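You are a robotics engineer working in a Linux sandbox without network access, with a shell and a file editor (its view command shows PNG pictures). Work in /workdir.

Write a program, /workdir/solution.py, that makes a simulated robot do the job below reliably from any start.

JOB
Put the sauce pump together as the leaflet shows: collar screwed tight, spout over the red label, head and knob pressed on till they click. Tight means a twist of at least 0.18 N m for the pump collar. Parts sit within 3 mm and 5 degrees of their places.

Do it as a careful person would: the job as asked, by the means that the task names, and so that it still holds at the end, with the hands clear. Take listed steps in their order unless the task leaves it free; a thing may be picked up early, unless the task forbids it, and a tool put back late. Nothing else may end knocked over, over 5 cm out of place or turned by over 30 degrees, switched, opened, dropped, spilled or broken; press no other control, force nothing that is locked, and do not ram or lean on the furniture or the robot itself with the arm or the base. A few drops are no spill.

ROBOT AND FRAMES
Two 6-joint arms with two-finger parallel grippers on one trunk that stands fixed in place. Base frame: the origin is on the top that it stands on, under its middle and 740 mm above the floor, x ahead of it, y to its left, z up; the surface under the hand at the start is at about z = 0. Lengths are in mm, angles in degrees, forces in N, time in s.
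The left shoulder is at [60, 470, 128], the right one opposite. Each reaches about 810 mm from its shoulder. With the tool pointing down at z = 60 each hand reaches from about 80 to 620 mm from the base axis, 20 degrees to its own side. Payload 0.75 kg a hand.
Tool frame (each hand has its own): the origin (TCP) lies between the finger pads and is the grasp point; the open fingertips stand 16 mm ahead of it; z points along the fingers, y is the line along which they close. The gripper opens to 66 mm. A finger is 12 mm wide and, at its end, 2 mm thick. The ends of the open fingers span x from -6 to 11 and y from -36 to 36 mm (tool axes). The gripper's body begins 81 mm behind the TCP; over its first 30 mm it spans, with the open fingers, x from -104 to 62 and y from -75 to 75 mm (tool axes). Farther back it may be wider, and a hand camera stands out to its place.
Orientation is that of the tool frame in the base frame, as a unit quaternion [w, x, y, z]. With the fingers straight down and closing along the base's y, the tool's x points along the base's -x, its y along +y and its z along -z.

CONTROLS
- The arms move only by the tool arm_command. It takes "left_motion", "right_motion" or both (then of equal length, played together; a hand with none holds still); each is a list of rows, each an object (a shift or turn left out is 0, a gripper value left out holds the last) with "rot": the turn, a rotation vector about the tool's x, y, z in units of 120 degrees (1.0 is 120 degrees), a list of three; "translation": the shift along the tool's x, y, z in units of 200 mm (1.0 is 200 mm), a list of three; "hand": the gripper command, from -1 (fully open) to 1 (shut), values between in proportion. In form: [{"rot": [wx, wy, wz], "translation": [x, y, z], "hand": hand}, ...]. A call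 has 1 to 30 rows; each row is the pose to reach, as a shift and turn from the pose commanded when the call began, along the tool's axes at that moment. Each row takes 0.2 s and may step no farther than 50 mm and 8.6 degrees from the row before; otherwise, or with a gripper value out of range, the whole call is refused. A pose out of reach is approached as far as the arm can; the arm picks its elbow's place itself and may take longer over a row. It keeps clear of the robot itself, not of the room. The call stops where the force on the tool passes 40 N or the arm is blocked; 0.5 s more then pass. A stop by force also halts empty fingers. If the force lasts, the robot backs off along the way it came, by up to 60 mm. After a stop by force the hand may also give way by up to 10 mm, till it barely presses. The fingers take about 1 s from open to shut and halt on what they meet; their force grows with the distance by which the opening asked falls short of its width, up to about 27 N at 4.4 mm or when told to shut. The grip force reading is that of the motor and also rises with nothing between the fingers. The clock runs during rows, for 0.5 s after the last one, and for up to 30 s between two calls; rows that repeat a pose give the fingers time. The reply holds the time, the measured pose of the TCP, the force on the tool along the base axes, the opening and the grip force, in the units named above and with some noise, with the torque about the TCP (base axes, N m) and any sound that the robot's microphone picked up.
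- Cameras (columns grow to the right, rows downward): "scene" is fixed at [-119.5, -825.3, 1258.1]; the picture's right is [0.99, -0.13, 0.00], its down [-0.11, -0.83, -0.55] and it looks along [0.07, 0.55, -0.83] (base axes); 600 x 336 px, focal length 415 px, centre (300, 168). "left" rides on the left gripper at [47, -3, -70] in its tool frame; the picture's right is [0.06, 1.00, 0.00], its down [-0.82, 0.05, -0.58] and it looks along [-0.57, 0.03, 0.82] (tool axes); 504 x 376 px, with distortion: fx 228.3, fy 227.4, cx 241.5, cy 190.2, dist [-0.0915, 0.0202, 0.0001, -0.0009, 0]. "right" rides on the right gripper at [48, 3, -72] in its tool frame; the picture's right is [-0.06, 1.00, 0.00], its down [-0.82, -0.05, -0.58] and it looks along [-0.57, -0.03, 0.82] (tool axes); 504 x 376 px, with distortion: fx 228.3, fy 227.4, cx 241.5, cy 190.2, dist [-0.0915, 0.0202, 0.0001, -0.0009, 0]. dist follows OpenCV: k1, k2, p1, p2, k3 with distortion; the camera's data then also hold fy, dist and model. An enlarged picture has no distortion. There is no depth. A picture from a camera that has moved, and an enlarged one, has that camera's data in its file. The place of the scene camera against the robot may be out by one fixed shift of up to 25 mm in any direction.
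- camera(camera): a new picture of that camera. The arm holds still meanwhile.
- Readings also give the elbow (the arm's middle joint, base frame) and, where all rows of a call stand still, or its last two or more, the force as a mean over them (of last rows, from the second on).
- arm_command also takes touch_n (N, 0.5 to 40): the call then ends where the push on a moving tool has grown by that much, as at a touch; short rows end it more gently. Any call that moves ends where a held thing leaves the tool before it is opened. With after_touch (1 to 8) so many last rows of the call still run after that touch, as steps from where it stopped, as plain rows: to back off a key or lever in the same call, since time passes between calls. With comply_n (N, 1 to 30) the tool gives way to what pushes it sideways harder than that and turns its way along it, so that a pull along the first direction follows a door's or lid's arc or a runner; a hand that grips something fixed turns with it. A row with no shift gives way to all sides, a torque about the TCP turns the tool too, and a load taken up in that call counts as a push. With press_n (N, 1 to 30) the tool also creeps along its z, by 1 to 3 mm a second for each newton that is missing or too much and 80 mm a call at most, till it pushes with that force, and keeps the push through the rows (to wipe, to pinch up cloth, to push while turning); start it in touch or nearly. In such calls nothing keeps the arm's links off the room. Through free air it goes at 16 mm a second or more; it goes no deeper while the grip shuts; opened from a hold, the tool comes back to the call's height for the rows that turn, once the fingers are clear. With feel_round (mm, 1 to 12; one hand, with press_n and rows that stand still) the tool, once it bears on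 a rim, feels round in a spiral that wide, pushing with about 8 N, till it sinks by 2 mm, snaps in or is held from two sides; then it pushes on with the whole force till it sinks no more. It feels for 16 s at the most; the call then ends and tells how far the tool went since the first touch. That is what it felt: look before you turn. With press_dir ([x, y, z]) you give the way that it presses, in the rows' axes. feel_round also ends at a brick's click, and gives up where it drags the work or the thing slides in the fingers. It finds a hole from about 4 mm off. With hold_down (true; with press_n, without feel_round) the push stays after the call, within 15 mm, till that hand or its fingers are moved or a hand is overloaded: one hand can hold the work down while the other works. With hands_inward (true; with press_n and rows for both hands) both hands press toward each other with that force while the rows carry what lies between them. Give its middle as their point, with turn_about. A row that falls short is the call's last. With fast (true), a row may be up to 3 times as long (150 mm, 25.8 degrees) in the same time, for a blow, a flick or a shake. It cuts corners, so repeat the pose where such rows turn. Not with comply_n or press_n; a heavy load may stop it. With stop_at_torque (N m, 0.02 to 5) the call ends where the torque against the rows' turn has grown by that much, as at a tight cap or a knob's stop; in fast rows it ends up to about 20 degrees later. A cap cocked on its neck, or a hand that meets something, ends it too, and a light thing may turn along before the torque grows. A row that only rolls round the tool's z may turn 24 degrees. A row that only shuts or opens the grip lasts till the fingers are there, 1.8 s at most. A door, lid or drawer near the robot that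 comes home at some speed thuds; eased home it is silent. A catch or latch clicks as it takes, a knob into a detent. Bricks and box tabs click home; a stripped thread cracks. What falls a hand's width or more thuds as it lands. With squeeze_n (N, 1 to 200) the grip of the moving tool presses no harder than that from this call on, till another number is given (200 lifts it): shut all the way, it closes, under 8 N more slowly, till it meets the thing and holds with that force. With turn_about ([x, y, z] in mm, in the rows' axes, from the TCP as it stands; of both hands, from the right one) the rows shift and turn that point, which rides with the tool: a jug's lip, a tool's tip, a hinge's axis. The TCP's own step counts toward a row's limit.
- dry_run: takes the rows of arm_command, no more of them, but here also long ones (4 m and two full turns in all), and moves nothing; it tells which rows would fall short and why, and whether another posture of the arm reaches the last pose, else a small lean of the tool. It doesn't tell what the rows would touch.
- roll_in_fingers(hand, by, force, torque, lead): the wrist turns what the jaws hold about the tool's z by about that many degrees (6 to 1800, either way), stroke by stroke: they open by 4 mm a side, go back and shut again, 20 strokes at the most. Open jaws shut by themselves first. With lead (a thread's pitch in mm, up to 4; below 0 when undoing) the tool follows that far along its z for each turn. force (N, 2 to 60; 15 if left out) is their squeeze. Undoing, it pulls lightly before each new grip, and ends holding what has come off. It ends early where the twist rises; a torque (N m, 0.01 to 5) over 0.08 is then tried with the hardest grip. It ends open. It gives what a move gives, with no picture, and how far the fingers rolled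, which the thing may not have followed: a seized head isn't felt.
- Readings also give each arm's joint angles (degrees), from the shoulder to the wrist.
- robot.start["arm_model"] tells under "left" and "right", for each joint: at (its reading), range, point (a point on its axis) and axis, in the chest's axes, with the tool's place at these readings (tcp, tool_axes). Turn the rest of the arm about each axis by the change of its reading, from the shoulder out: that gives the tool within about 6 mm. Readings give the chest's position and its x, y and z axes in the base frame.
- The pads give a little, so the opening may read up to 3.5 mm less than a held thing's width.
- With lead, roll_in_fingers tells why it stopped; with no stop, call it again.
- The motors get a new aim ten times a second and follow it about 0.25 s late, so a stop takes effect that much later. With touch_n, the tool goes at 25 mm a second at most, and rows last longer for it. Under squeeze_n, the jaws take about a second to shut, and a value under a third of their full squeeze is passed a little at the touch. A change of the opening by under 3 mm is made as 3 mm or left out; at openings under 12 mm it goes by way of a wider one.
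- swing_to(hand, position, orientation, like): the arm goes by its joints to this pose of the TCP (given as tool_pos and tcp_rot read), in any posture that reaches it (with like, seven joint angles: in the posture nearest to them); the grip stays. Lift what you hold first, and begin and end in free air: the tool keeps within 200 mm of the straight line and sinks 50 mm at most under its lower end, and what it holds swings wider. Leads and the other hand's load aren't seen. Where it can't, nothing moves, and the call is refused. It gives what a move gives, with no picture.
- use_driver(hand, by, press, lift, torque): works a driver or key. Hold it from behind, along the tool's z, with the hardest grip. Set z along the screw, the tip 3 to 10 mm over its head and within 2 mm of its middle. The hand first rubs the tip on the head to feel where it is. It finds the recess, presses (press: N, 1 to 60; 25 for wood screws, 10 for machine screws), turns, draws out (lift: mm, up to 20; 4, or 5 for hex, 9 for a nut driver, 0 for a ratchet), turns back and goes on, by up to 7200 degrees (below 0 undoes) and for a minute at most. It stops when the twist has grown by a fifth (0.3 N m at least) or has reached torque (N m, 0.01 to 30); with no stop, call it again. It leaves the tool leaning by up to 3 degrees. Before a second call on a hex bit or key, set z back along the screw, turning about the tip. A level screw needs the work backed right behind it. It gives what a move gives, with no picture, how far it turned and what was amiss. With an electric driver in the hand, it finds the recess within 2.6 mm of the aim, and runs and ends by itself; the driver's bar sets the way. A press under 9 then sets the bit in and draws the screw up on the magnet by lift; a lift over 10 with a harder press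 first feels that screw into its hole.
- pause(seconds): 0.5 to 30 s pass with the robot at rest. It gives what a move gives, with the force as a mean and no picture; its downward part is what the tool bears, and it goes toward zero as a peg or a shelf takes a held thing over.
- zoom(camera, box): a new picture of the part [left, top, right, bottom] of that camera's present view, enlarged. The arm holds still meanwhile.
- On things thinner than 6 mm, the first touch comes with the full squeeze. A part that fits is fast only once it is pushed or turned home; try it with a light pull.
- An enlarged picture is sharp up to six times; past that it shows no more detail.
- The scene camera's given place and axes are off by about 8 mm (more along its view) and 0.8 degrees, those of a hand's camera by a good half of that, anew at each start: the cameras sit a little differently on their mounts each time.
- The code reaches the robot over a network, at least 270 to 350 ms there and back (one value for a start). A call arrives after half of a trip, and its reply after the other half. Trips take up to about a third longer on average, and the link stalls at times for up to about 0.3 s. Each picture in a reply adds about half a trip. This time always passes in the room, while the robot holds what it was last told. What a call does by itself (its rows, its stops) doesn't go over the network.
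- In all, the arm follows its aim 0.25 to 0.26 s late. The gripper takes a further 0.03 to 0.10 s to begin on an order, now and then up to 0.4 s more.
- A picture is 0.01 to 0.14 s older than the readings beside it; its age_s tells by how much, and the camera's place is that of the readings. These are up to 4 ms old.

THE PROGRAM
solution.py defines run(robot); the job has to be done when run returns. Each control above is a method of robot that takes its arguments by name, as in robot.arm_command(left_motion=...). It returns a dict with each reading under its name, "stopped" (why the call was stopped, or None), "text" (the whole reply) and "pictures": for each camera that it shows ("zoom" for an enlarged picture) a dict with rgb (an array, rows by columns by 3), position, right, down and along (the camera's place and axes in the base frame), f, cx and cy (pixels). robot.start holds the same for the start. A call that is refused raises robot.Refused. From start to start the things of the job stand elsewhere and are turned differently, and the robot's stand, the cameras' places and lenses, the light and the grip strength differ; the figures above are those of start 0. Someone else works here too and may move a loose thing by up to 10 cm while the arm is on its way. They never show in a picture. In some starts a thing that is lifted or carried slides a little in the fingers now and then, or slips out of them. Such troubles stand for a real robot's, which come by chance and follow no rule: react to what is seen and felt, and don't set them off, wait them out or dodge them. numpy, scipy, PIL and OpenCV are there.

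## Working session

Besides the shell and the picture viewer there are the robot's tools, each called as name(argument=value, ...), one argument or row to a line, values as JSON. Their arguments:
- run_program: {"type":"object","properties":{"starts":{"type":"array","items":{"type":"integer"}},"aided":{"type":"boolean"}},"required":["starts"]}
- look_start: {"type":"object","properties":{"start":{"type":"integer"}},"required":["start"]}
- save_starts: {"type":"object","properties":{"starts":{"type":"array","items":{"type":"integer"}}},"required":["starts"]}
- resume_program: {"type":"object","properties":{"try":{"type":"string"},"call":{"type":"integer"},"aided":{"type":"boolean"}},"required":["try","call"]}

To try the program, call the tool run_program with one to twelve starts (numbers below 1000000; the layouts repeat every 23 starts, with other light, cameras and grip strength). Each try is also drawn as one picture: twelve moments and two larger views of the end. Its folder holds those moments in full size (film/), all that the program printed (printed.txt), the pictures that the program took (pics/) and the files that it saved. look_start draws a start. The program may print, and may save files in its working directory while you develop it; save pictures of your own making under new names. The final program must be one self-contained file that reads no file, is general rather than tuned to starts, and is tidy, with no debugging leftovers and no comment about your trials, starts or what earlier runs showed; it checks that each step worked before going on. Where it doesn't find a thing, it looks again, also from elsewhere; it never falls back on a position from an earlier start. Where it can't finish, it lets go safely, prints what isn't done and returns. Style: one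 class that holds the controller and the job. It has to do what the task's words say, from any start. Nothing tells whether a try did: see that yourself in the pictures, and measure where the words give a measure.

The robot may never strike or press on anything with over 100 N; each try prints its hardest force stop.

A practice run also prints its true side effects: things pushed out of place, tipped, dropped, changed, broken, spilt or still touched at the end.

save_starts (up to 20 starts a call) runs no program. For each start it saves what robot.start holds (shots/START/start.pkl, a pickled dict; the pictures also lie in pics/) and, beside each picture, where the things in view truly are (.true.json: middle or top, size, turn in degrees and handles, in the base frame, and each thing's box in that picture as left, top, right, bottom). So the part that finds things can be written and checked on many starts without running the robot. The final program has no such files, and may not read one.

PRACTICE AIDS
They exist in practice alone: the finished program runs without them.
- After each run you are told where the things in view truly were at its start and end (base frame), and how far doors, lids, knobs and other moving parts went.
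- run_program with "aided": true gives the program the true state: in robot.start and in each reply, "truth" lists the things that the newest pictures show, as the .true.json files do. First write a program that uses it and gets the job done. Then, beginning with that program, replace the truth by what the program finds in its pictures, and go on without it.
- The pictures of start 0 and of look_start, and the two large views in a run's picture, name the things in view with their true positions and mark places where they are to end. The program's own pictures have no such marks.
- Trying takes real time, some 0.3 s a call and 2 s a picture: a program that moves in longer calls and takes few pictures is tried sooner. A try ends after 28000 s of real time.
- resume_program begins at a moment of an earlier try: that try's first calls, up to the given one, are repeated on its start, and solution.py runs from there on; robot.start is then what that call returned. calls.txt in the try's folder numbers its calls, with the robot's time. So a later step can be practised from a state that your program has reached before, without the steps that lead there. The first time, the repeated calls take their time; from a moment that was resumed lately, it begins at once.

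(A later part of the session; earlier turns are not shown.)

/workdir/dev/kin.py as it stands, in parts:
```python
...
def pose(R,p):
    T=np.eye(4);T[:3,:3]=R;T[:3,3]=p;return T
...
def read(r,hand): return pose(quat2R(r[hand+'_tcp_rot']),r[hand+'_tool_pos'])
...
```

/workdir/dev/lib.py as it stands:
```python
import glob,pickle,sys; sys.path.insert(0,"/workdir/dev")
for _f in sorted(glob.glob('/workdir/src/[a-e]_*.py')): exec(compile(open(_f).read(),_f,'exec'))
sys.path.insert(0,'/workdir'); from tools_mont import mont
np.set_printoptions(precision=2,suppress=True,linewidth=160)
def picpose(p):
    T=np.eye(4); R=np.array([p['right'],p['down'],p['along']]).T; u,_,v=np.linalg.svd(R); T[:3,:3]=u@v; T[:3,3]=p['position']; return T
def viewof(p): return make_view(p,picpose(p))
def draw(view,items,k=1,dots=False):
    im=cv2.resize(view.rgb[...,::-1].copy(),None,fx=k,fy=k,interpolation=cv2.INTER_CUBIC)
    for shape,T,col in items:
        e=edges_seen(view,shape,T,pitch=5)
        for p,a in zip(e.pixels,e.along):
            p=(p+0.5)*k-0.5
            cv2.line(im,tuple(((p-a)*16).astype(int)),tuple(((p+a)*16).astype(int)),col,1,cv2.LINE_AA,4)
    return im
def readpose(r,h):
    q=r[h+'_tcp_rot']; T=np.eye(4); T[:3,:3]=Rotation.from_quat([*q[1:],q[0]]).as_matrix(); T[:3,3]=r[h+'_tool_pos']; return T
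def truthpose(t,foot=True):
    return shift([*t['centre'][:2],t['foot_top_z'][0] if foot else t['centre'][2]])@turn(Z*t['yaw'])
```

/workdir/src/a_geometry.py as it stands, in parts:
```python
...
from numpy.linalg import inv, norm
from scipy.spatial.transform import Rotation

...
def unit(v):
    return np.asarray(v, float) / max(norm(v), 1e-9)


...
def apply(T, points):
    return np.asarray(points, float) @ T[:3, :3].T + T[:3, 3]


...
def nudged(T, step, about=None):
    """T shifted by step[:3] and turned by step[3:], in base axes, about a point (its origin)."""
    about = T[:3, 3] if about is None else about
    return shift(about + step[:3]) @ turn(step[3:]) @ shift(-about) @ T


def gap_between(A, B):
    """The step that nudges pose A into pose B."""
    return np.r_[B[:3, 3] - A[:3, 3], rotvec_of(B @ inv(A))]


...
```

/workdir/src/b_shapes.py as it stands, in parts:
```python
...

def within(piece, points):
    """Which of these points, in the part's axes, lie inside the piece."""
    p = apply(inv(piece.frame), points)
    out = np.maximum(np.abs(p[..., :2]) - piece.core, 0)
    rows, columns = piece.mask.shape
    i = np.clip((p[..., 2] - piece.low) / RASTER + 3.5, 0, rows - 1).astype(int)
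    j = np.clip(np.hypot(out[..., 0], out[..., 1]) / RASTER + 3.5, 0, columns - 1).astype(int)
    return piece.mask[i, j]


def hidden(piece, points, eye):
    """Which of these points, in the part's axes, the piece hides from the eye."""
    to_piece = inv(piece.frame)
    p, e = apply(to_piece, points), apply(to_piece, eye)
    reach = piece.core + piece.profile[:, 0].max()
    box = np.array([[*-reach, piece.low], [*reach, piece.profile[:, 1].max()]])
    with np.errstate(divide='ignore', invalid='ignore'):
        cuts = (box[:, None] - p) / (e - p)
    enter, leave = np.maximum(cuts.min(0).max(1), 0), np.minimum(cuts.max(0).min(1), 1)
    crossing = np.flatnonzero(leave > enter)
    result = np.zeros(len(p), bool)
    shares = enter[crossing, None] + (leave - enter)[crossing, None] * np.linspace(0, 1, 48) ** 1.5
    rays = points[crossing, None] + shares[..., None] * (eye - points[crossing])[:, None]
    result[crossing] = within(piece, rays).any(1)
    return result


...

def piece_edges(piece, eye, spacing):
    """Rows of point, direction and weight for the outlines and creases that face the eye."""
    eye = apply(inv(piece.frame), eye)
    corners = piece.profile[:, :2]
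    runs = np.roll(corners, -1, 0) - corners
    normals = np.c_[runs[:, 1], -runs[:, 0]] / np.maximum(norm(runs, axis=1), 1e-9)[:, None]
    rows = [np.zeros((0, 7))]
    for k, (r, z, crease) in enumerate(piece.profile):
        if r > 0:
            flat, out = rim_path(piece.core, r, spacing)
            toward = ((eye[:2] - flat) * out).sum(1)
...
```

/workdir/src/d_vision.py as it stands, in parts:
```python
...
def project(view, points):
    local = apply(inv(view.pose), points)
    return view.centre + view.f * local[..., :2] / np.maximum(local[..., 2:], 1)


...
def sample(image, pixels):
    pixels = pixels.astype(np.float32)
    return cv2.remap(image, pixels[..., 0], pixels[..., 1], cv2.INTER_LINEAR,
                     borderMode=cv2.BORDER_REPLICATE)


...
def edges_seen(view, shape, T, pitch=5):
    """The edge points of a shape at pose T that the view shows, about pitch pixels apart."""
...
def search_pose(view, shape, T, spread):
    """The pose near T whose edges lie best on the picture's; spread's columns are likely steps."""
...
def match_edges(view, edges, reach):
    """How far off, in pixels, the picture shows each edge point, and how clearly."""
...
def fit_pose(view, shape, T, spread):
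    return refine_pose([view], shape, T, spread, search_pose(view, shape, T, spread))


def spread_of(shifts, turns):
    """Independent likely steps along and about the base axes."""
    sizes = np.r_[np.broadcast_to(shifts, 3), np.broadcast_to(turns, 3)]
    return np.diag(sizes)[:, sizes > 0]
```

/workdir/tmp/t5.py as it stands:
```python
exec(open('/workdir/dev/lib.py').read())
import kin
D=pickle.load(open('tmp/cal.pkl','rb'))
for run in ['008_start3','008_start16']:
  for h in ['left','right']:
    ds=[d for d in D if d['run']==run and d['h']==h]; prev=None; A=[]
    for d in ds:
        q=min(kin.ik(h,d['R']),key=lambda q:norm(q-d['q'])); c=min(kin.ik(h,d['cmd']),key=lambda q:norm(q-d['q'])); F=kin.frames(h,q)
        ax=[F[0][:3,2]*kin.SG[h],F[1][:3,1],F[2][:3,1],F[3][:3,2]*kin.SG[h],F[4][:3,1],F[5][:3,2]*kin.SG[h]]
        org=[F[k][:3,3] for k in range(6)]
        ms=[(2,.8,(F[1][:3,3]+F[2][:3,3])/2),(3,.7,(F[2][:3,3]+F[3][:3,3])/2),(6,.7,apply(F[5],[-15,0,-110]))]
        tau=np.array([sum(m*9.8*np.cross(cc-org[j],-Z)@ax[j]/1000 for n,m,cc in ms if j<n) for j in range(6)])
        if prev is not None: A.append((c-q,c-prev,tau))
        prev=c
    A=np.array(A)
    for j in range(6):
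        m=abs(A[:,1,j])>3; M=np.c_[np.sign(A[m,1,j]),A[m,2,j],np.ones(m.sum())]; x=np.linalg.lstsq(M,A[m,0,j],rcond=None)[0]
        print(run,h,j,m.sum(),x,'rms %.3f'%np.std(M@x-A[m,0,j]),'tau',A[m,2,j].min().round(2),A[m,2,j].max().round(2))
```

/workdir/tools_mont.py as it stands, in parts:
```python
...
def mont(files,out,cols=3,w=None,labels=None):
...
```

View /workdir/tmp/m1.png

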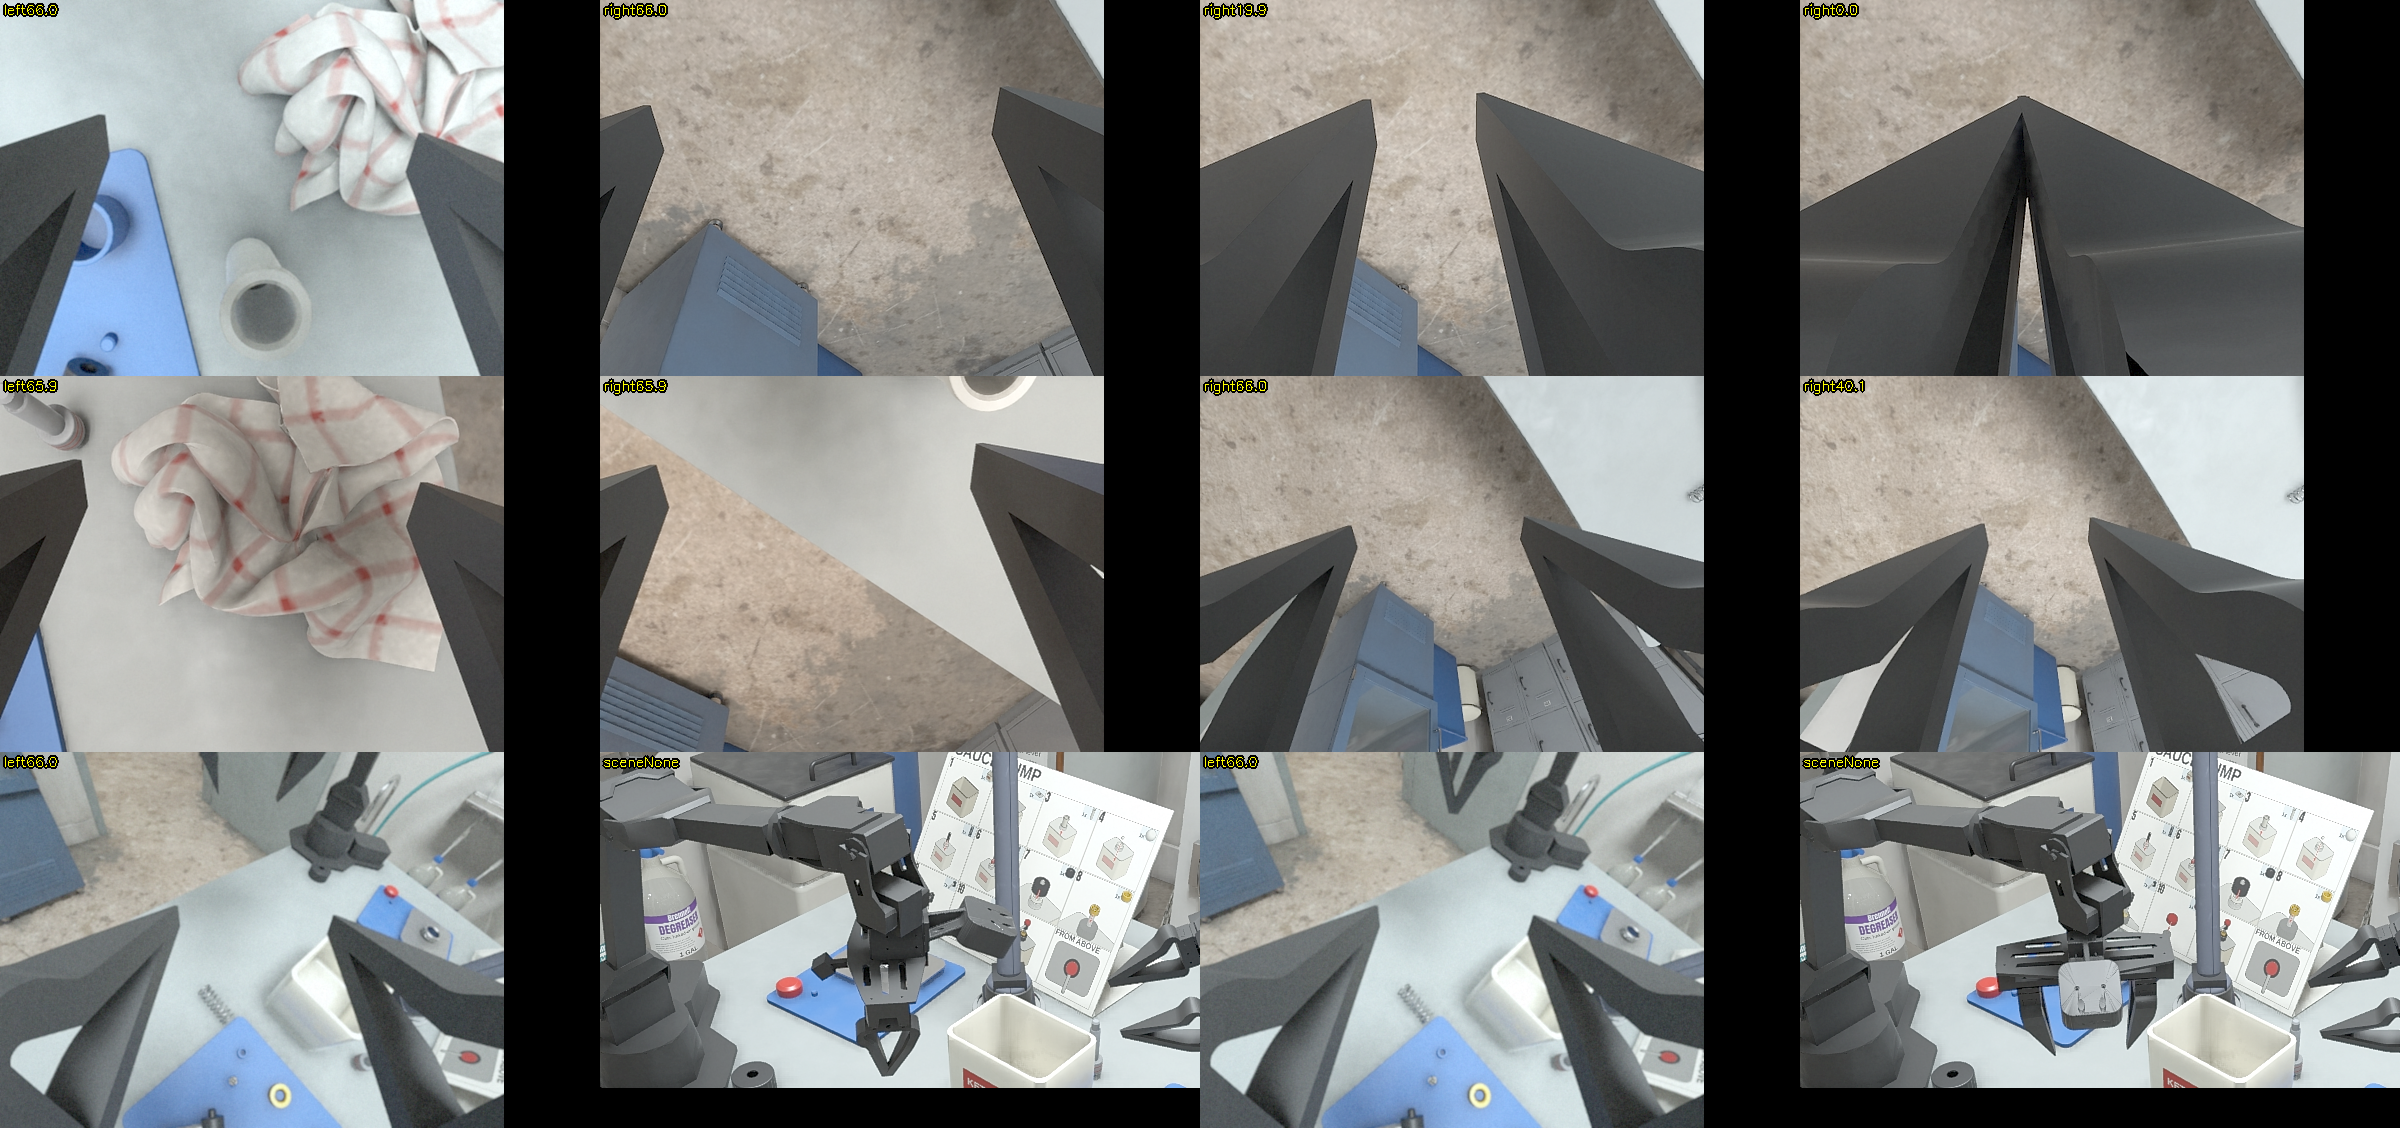

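```bash
cd /workdir; cat > tmp/t6.py <<'E'
exec(open('/workdir/dev/lib.py').read())
from scipy.optimize import least_squares
ims=[]
for run in ['009_start13','009_start3']:
    S=pickle.load(open(f'runs/{run}/shots.pkl','rb'))
    for h in ['left','right']:
        obs={-1:[],1:[]}
        for s in [s for s in S if s['tag']=='fingerzoom' and s['cam']==h][:3]:
            v=viewof(s['pic']); v.pose=inv(readpose(s['r'],h))@v.pose; gap=s['r'][h+'_finger_gap']
            g=cv2.resize(cv2.GaussianBlur(v.rgb.max(2),(0,0),.6),None,fx=4,fy=4,interpolation=cv2.INTER_CUBIC)
            m=cv2.morphologyEx((g<72).astype(np.uint8),cv2.MORPH_OPEN,np.ones((5,5),np.uint8))
            cs=sorted(cv2.findContours(m,cv2.RETR_EXTERNAL,cv2.CHAIN_APPROX_NONE)[0],key=cv2.contourArea)[-2:]
            im=v.rgb[...,::-1].copy()
            for c in cs:
                P=(cv2.approxPolyDP(c,5,True)[:,0]+.5)/4-.5; side=1 if P[:,0].mean()>250 else -1
                top=P[:,1].min(); near=P[(P[:,1]<top+60)&(abs(P[:,0]-P[P[:,1].argmin(),0])<30)]
                A=near[near[:,1]<top+8]; A=A[np.argmin(A[:,0]*side)]; B=near[near[:,1]>top+30]
                if len(B)==0: continue
                B=B[np.argmin(B[:,0]*side)]
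                obs[side].append((v,gap,A,B))
                for p in (A,B): cv2.circle(im,tuple(p.round().astype(int)),2,(0,0,255),-1)
            ims.append(im)
        print(run,h,'cam',v.pose[:3,3])
        for side in(-1,1):
            for k in(2,3):
                f=lambda p:np.concatenate([project(o[0],p+Y*side*o[1]/2)-o[k] for o in obs[side]])
                r=least_squares(f,np.array([0,0,16.])); print('  ',side,'AB'[k-2],len(obs[side]),r.x,np.abs(r.fun).max().round(1))
E
python3 tmp/t6.py; python3 - <<'E'
exec(open('/workdir/dev/lib.py').read())
S=pickle.load(open('runs/009_start13/shots.pkl','rb'))
ims=[]
for s in [s for s in S if s['tag']=='side' and s['cam']=='scene']:
    v=viewof(s['pic']); T=readpose(s['r'],'right'); v.pose=inv(T)@v.pose
    a,b=np.meshgrid(np.arange(-130,130,.3),np.arange(-220,40,.3))
    n=v.pose[:3,3]
    P=np.dstack([a,a*0-33,b]) if abs(n[1])>abs(n[0]) else np.dstack([a*0,a,b])
    print(n)
    im=(255*(sample(v.rgb,project(v,P))[...,::-1]/255.)**.6).astype(np.uint8).copy()
    for k in range(-120,130,20): cv2.line(im,(int((k+130)/.3),0),(int((k+130)/.3),900),(0,200,0) if k else (0,0,255),1)
    for k in range(-220,40,20): cv2.line(im,(0,int((k+220)/.3)),(900,int((k+220)/.3)),(0,200,0) if k else (0,0,255),1)
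    ims.append(im)
mont(ims,'tmp/m1.png',2)
E
```

```text
009_start13 left cam [ 47.52  -3.92 -72.21]
   -1 A 3 [ 3.23  4.85 14.61] 1.8
   -1 B 3 [-11.74   2.77  23.05] 4.8
   1 A 3 [ 3.84  5.49 13.68] 0.5
   1 B 3 [-5.68  5.43 13.53] 0.8
009_start13 right cam [ 48.22   3.11 -71.93]
   -1 A 3 [13.27 -0.83  8.08] 0.4
   -1 B 3 [ 3.04 -0.91  7.76] 0.4
   1 A 3 [ 8.62  7.5  56.9 ] 56.5
   1 B 3 [ 6.08  5.59 36.38] 68.3
009_start3 left cam [ 47.56  -2.09 -72.07]
   -1 A 3 [11.24  3.64 12.35] 0.6
   -1 B 3 [ 1.72  3.86 11.39] 1.0
   1 A 3 [11.85  4.07 10.07] 1.1
   1 B 3 [ 1.8   3.78 10.08] 2.7
009_start3 right cam [ 47.26   2.74 -71.58]
   -1 A 3 [12.55 -2.87 16.06] 0.4
   -1 B 3 [ 2.92 -2.9  16.11] 1.2
   1 A 3 [11.82 -2.77 18.89] 0.7
   1 B 3 [ 1.54 -2.81 19.07] 1.4
[ -39.68 -672.12 -534.38]
[-672.58   27.89 -533.41]
```

View /workdir/tmp/m1.png

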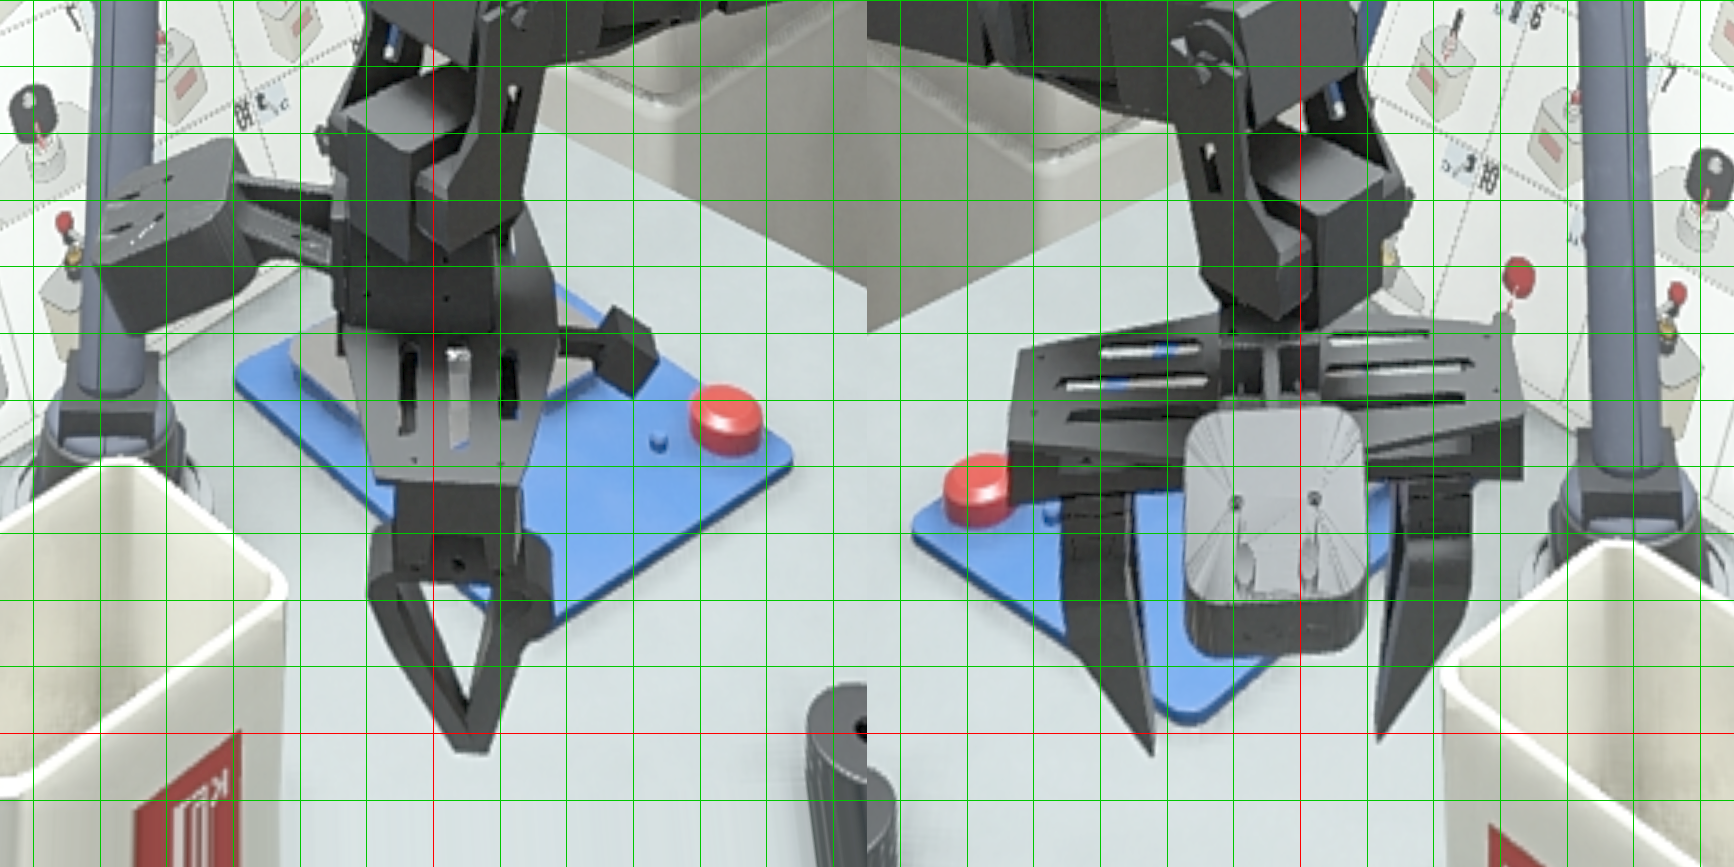

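```bash
cd /workdir
python3 - <<'E'
import re
p='src/b_shapes.py'; s=open(p).read()
s=s.replace('''def within(piece, points):''','''def block(corners, crease=0):
    """The convex body round these corners."""
    corners = np.array(corners, float)
    hull = ConvexHull(corners)
    seams = [(corners[np.delete(hull.simplices[a], k)], a, b)
             for a, beside in enumerate(hull.neighbors) for k, b in enumerate(beside)
             if a < b and hull.equations[a, :3] @ hull.equations[b, :3] < 0.99]
    return SimpleNamespace(profile=None, faces=hull.equations, seams=seams, crease=crease)


def within(piece, points):''')
s=s.replace('''    """Which of these points, in the part's axes, the piece hides from the eye."""
''','''    """Which of these points, in the part's axes, the piece hides from the eye."""
    if piece.profile is None:
        here, there = (p @ piece.faces[:, :3].T + piece.faces[:, 3] + 0.1 for p in (points, eye))
        cuts = here / np.where(here == there, 1e-9, here - there)
        return (np.where(here > 0, np.where(there > 0, 2, cuts), 0).max(1)
                < np.where((here <= 0) & (there > 0), cuts, 1).min(1))
''')
s=s.replace('''def piece_edges(piece, eye, spacing):
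    """Rows of point, direction and weight for the outlines and creases that face the eye."""
''','''def block_edges(piece, eye, spacing):
    facing = piece.faces[:, :3] @ eye + piece.faces[:, 3] > 0
    rows = [np.zeros((0, 7))]
    for (start, end), a, b in piece.seams:
        weight = 1 if facing[a] != facing[b] else piece.crease * facing[a]
        count = int(norm(end - start) / spacing + 0.5) * (weight > 0)
        rows.append(np.c_[start + np.outer((np.arange(count) + 0.5) / max(count, 1), end - start),
                          np.tile([*unit(end - start), weight], (count, 1))])
    return np.vstack(rows)


def piece_edges(piece, eye, spacing):
    """Rows of point, direction and weight for the outlines and creases that face the eye."""
    if piece.profile is None:
        return block_edges(piece, eye, spacing)
''')
open(p,'w').write(s)
p='src/a_geometry.py'; s=open(p).read()
s=s.replace("from scipy.spatial.transform","from scipy.optimize import least_squares\nfrom scipy.spatial import ConvexHull\nfrom scipy.spatial.transform")
open(p,'w').write(s)
E
cat > dev/shapefit.py <<'E'
from scipy.spatial import cKDTree
def shapefit(make,p0,cases,rounds=(6,4,3,2,2),sig=2.0,verbose=True):
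    """cases: list of dict(views=[(view,extra)],T,spread). make(p,extra)->shape"""
    p=np.array(p0,float); sig=np.broadcast_to(sig,len(p))
    for c in cases: c.setdefault('pose',c['T'])
    for reach in rounds:
        n=len(p); H=np.diag(1/sig**2); g=(np.array(p0)-p)/sig**2; cache={}
        def mk(k,x):
            if (k,x) not in cache:
                q=p.copy()
                if k>=0: q[k]+=0.05
                cache[k,x]=make(q,x)
            return cache[k,x]
        for c in cases:
            A=[];B=[];r=[];w=[]
            for v,x in c['views']:
                e=edges_seen(v,mk(-1,x),c['pose'],4)
                if len(e.pixels)<5: continue
                off,cl=match_edges(v,e,reach); J=[]
                eye=apply(inv(c['pose']),v.pose[:3,3]); sp=0.7*norm(c['pose'][:3,3]-v.pose[:3,3])/v.f
                def dist(k):
                    rows=np.vstack([piece_edges(pc,eye,sp) for pc in mk(k,x)]); P=apply(c['pose'],rows[:,:3])
                    i=cKDTree(P).query(e.points)[1]; a=project(v,P[i]); t=project(v,P[i]+.05*rows[i,3:6]@c['pose'][:3,:3].T)-a
                    nn=t[:,::-1]*[1,-1]/(norm(t,axis=1)[:,None]+1e-12); nn*=np.sign((nn*e.normals).sum(1))[:,None]
                    return ((a-e.pixels)*nn).sum(1)
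                d0=dist(-1); lim=3*v.f/norm(c['pose'][:3,3]-v.pose[:3,3])
                J=np.array([(dist(k)-d0)/.05 for k in range(n)]).T; good=abs(J).max(1)<lim
                A.append(J*good[:,None]); B.append(np.einsum('ni,nij->nj',e.normals,e.motion)@c['spread']); r.append(off); w.append(good*e.weights*cl/(1+(off/(reach/2))**2)**2)
            A=np.vstack(A);B=np.vstack(B);r=np.concatenate(r);w=np.concatenate(w)
            u=np.linalg.lstsq(c['spread'],gap_between(c['T'],c['pose']),rcond=None)[0]
            Hb=inv(B.T@(B*w[:,None])+np.eye(len(u))); Hab=A.T@(B*w[:,None]); gb=B.T@(w*r)-u
            H+=A.T@(A*w[:,None])-Hab@Hb@Hab.T; g+=A.T@(w*r)-Hab@Hb@gb; c['_']=(Hb,Hab,gb); c['rms']=np.sqrt((w*r*r).sum()/w.sum()); c['w']=w.mean()
        d=np.linalg.solve(H,g); p+=d
        for c in cases:
            Hb,Hab,gb=c['_']; c['pose']=nudged(c['pose'],c['spread']@(Hb@(gb-Hab.T@d)))
    if verbose: print('p',np.round(p,2).tolist(),'\nsd',np.sqrt(np.diag(inv(H))),'\nrms',np.array([c['rms'] for c in cases]),'\nw',np.array([c['w'] for c in cases]))
    return p
E
cat > tmp/t7.py <<'E'
exec(open('/workdir/dev/lib.py').read()); exec(open('/workdir/dev/shapefit.py').read())
def make(p,gap):
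    w,th,xa,xb,yi,yo,xo,y0=p
    pts=[(2.7-w/2,0,16),(2.7+w/2,0,16),(2.7-w/2,th,16),(2.7+w/2,th,16),(xa,yi,-30),(xb,yi,-30),(xa,yo,-30),(xb,yo,-30)]
    return [block([(x,s*(y+y0+gap/2),z) for x,y,z in pts]) for s in(-1,1)]
p0=[10,1.2,-24,22,5.5,24,0,0]
cases=[]
for run in ['009_start13','009_start3']:
    S=pickle.load(open(f'runs/{run}/shots.pkl','rb'))
    for h in ['left','right']:
        vs=[]
        for s in [s for s in S if s['tag']=='fingerzoom' and s['cam']==h][:3]:
            v=viewof(s['pic']); v.pose=inv(readpose(s['r'],h))@v.pose; vs.append((v,s['r'][h+'_finger_gap']))
        T=np.eye(4); L=spread_of(4,.5)
        cases.append(dict(views=vs,T=T,spread=L,pose=search_pose(vs[0][0],make(p0,66),T,L)))
p=shapefit(make,p0,cases,rounds=(20,14,10,6,4,3,2,2),sig=[1,1,5,5,3,5,1,.5])
ims=[]
for c in cases:
    print(gap_between(np.eye(4),c['pose']))
    ims+=[draw(v,[(make(p,g),c['pose'],(0,255,0))]) for v,g in c['views'][::2]]
mont(ims,'tmp/m1.png',4)
E
python3 tmp/t7.py
```

```text
p [9.62, 0.17, -19.45, 22.15, 5.03, 24.71, 0.0, -0.27] 
sd [0.12 0.57 0.2  0.23 0.06 0.11 1.   0.03] 
rms [0.69 0.69 0.63 0.65] 
w [0.28 0.31 0.26 0.25]
[-3.28  5.28 -3.03  0.25  0.1  -0.15]
[ 5.69 -0.76 -7.98  0.11  0.22  0.28]
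[ 4.44  3.8  -3.78 -0.23 -0.15 -0.11]
[ 4.65 -2.9   0.97  0.9  -0.37  0.44]
```

View /workdir/tmp/m1.png

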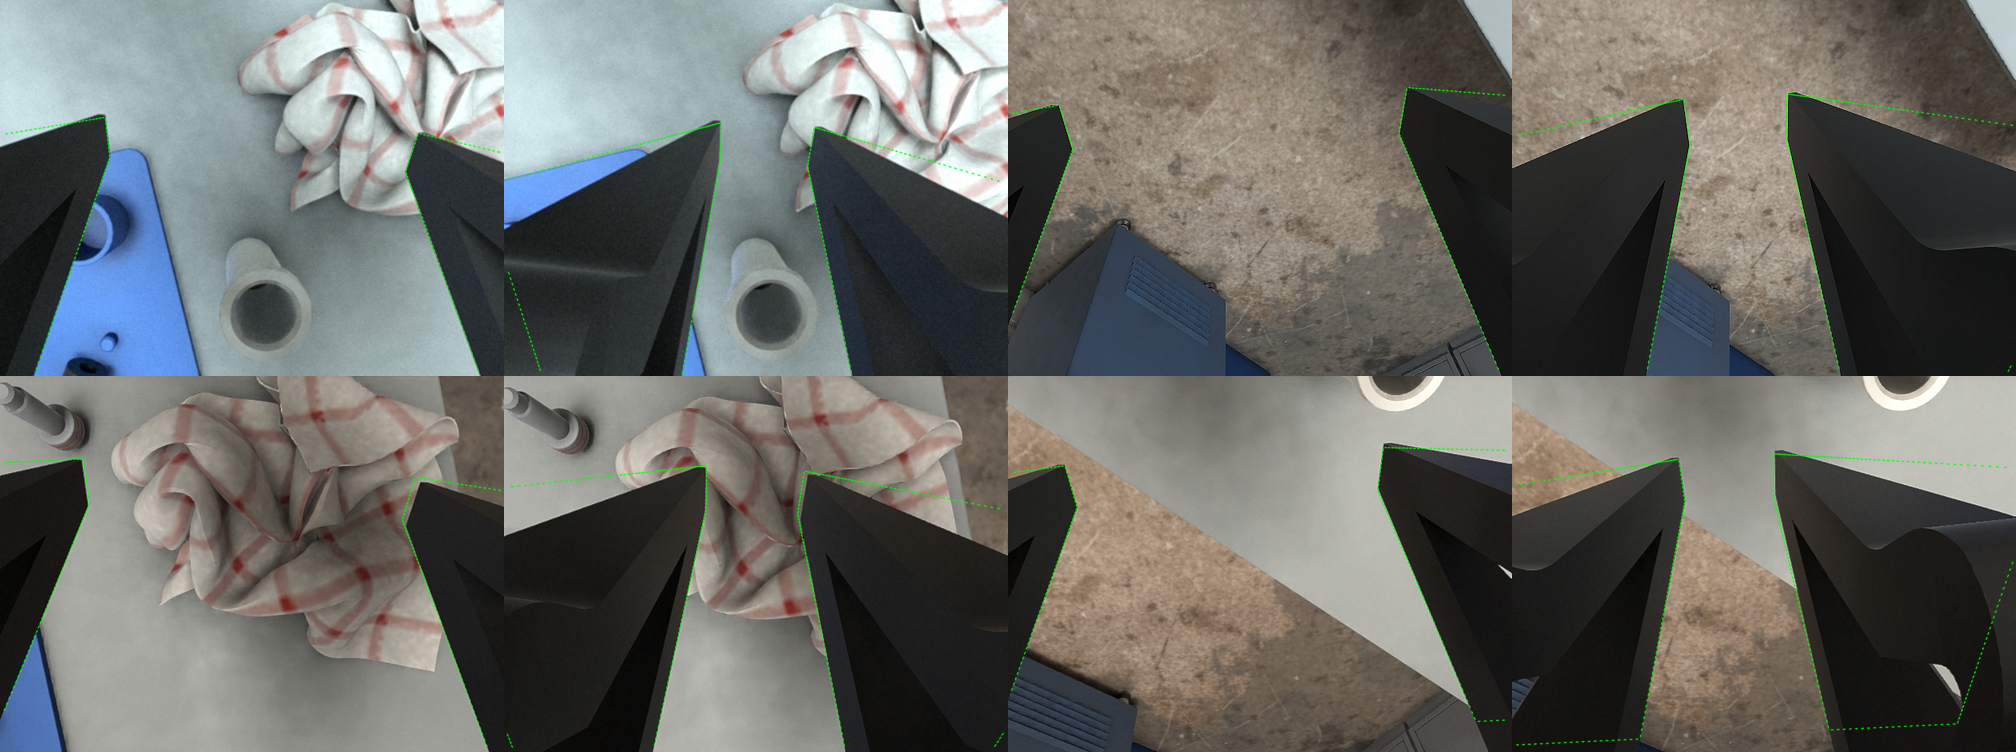

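```bash
cd /workdir; sed -i 's/p0=\[10,1.2,-24,22,5.5,24,0,0\]/p0=[9.6,1.2,-26.5,21,6.6,32,0,-.2]/; s/,-30)/,-45)/g; s/rounds=(20,14,10,6,4,3,2,2)/rounds=(30,20,14,10,6,4,3,2,2)/' tmp/t7.py; cat >> tmp/t7.py <<'E'
G=[]
for k in range(40):
    d=pickle.load(open(f'shots/{k}/start.pkl','rb'))
    for h in ['left','right']:
        v=viewof(d['pictures'][h]); v.pose=inv(readpose(d,h))@v.pose
        f=fit_pose(v,make(p,66),np.eye(4),spread_of(5,.5)); G.append([*gap_between(np.eye(4),f.pose),f.seen])
G=np.array(G); print(np.sort(G[:,6])); print(np.median(G,0),G.mean(0),G.std(0))
E
python3 tmp/t7.py
```

```text
p [9.96, 1.86, -24.53, 19.32, 6.25, 30.32, 0.0, -0.03] 
sd [0.05 0.1  0.34 0.31 0.07 0.39 1.   0.02] 
rms [0.33 0.22 0.42 0.51] 
w [0.77 0.85 0.67 0.56]
[-3.49  5.35 -2.43  0.27  0.14  0.1 ]
[ 5.45 -0.8  -7.57  0.13  0.12  0.18]
[ 4.15  3.95 -5.17 -0.41  0.    0.23]
[ 4.58 -2.96  1.68  0.82 -0.35  0.1 ]
[0.46 0.59 0.64 0.65 0.65 0.65 0.66 0.68 0.68 0.68 0.7  0.7  0.7  0.71 0.71 0.71 0.71 0.72 0.73 0.73 0.74 0.74 0.74 0.74 0.74 0.74 0.75 0.75 0.75 0.75 0.75
 0.75 0.75 0.75 0.75 0.75 0.75 0.76 0.76 0.76 0.76 0.76 0.76 0.76 0.76 0.77 0.77 0.77 0.77 0.77 0.77 0.77 0.78 0.78 0.78 0.78 0.78 0.78 0.78 0.78 0.79 0.79
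 0.79 0.79 0.8  0.8  0.8  0.8  0.8  0.81 0.84 0.85 0.87 0.87 0.88 0.89 0.9  0.9  0.93 0.95]
[ 1.64 -0.5  -0.46  0.03 -0.04 -0.03  0.76] [ 0.79 -0.35 -0.28 -0.   -0.02 -0.03  0.76] [4.66 2.96 5.02 0.23 0.2  0.22 0.07]
```

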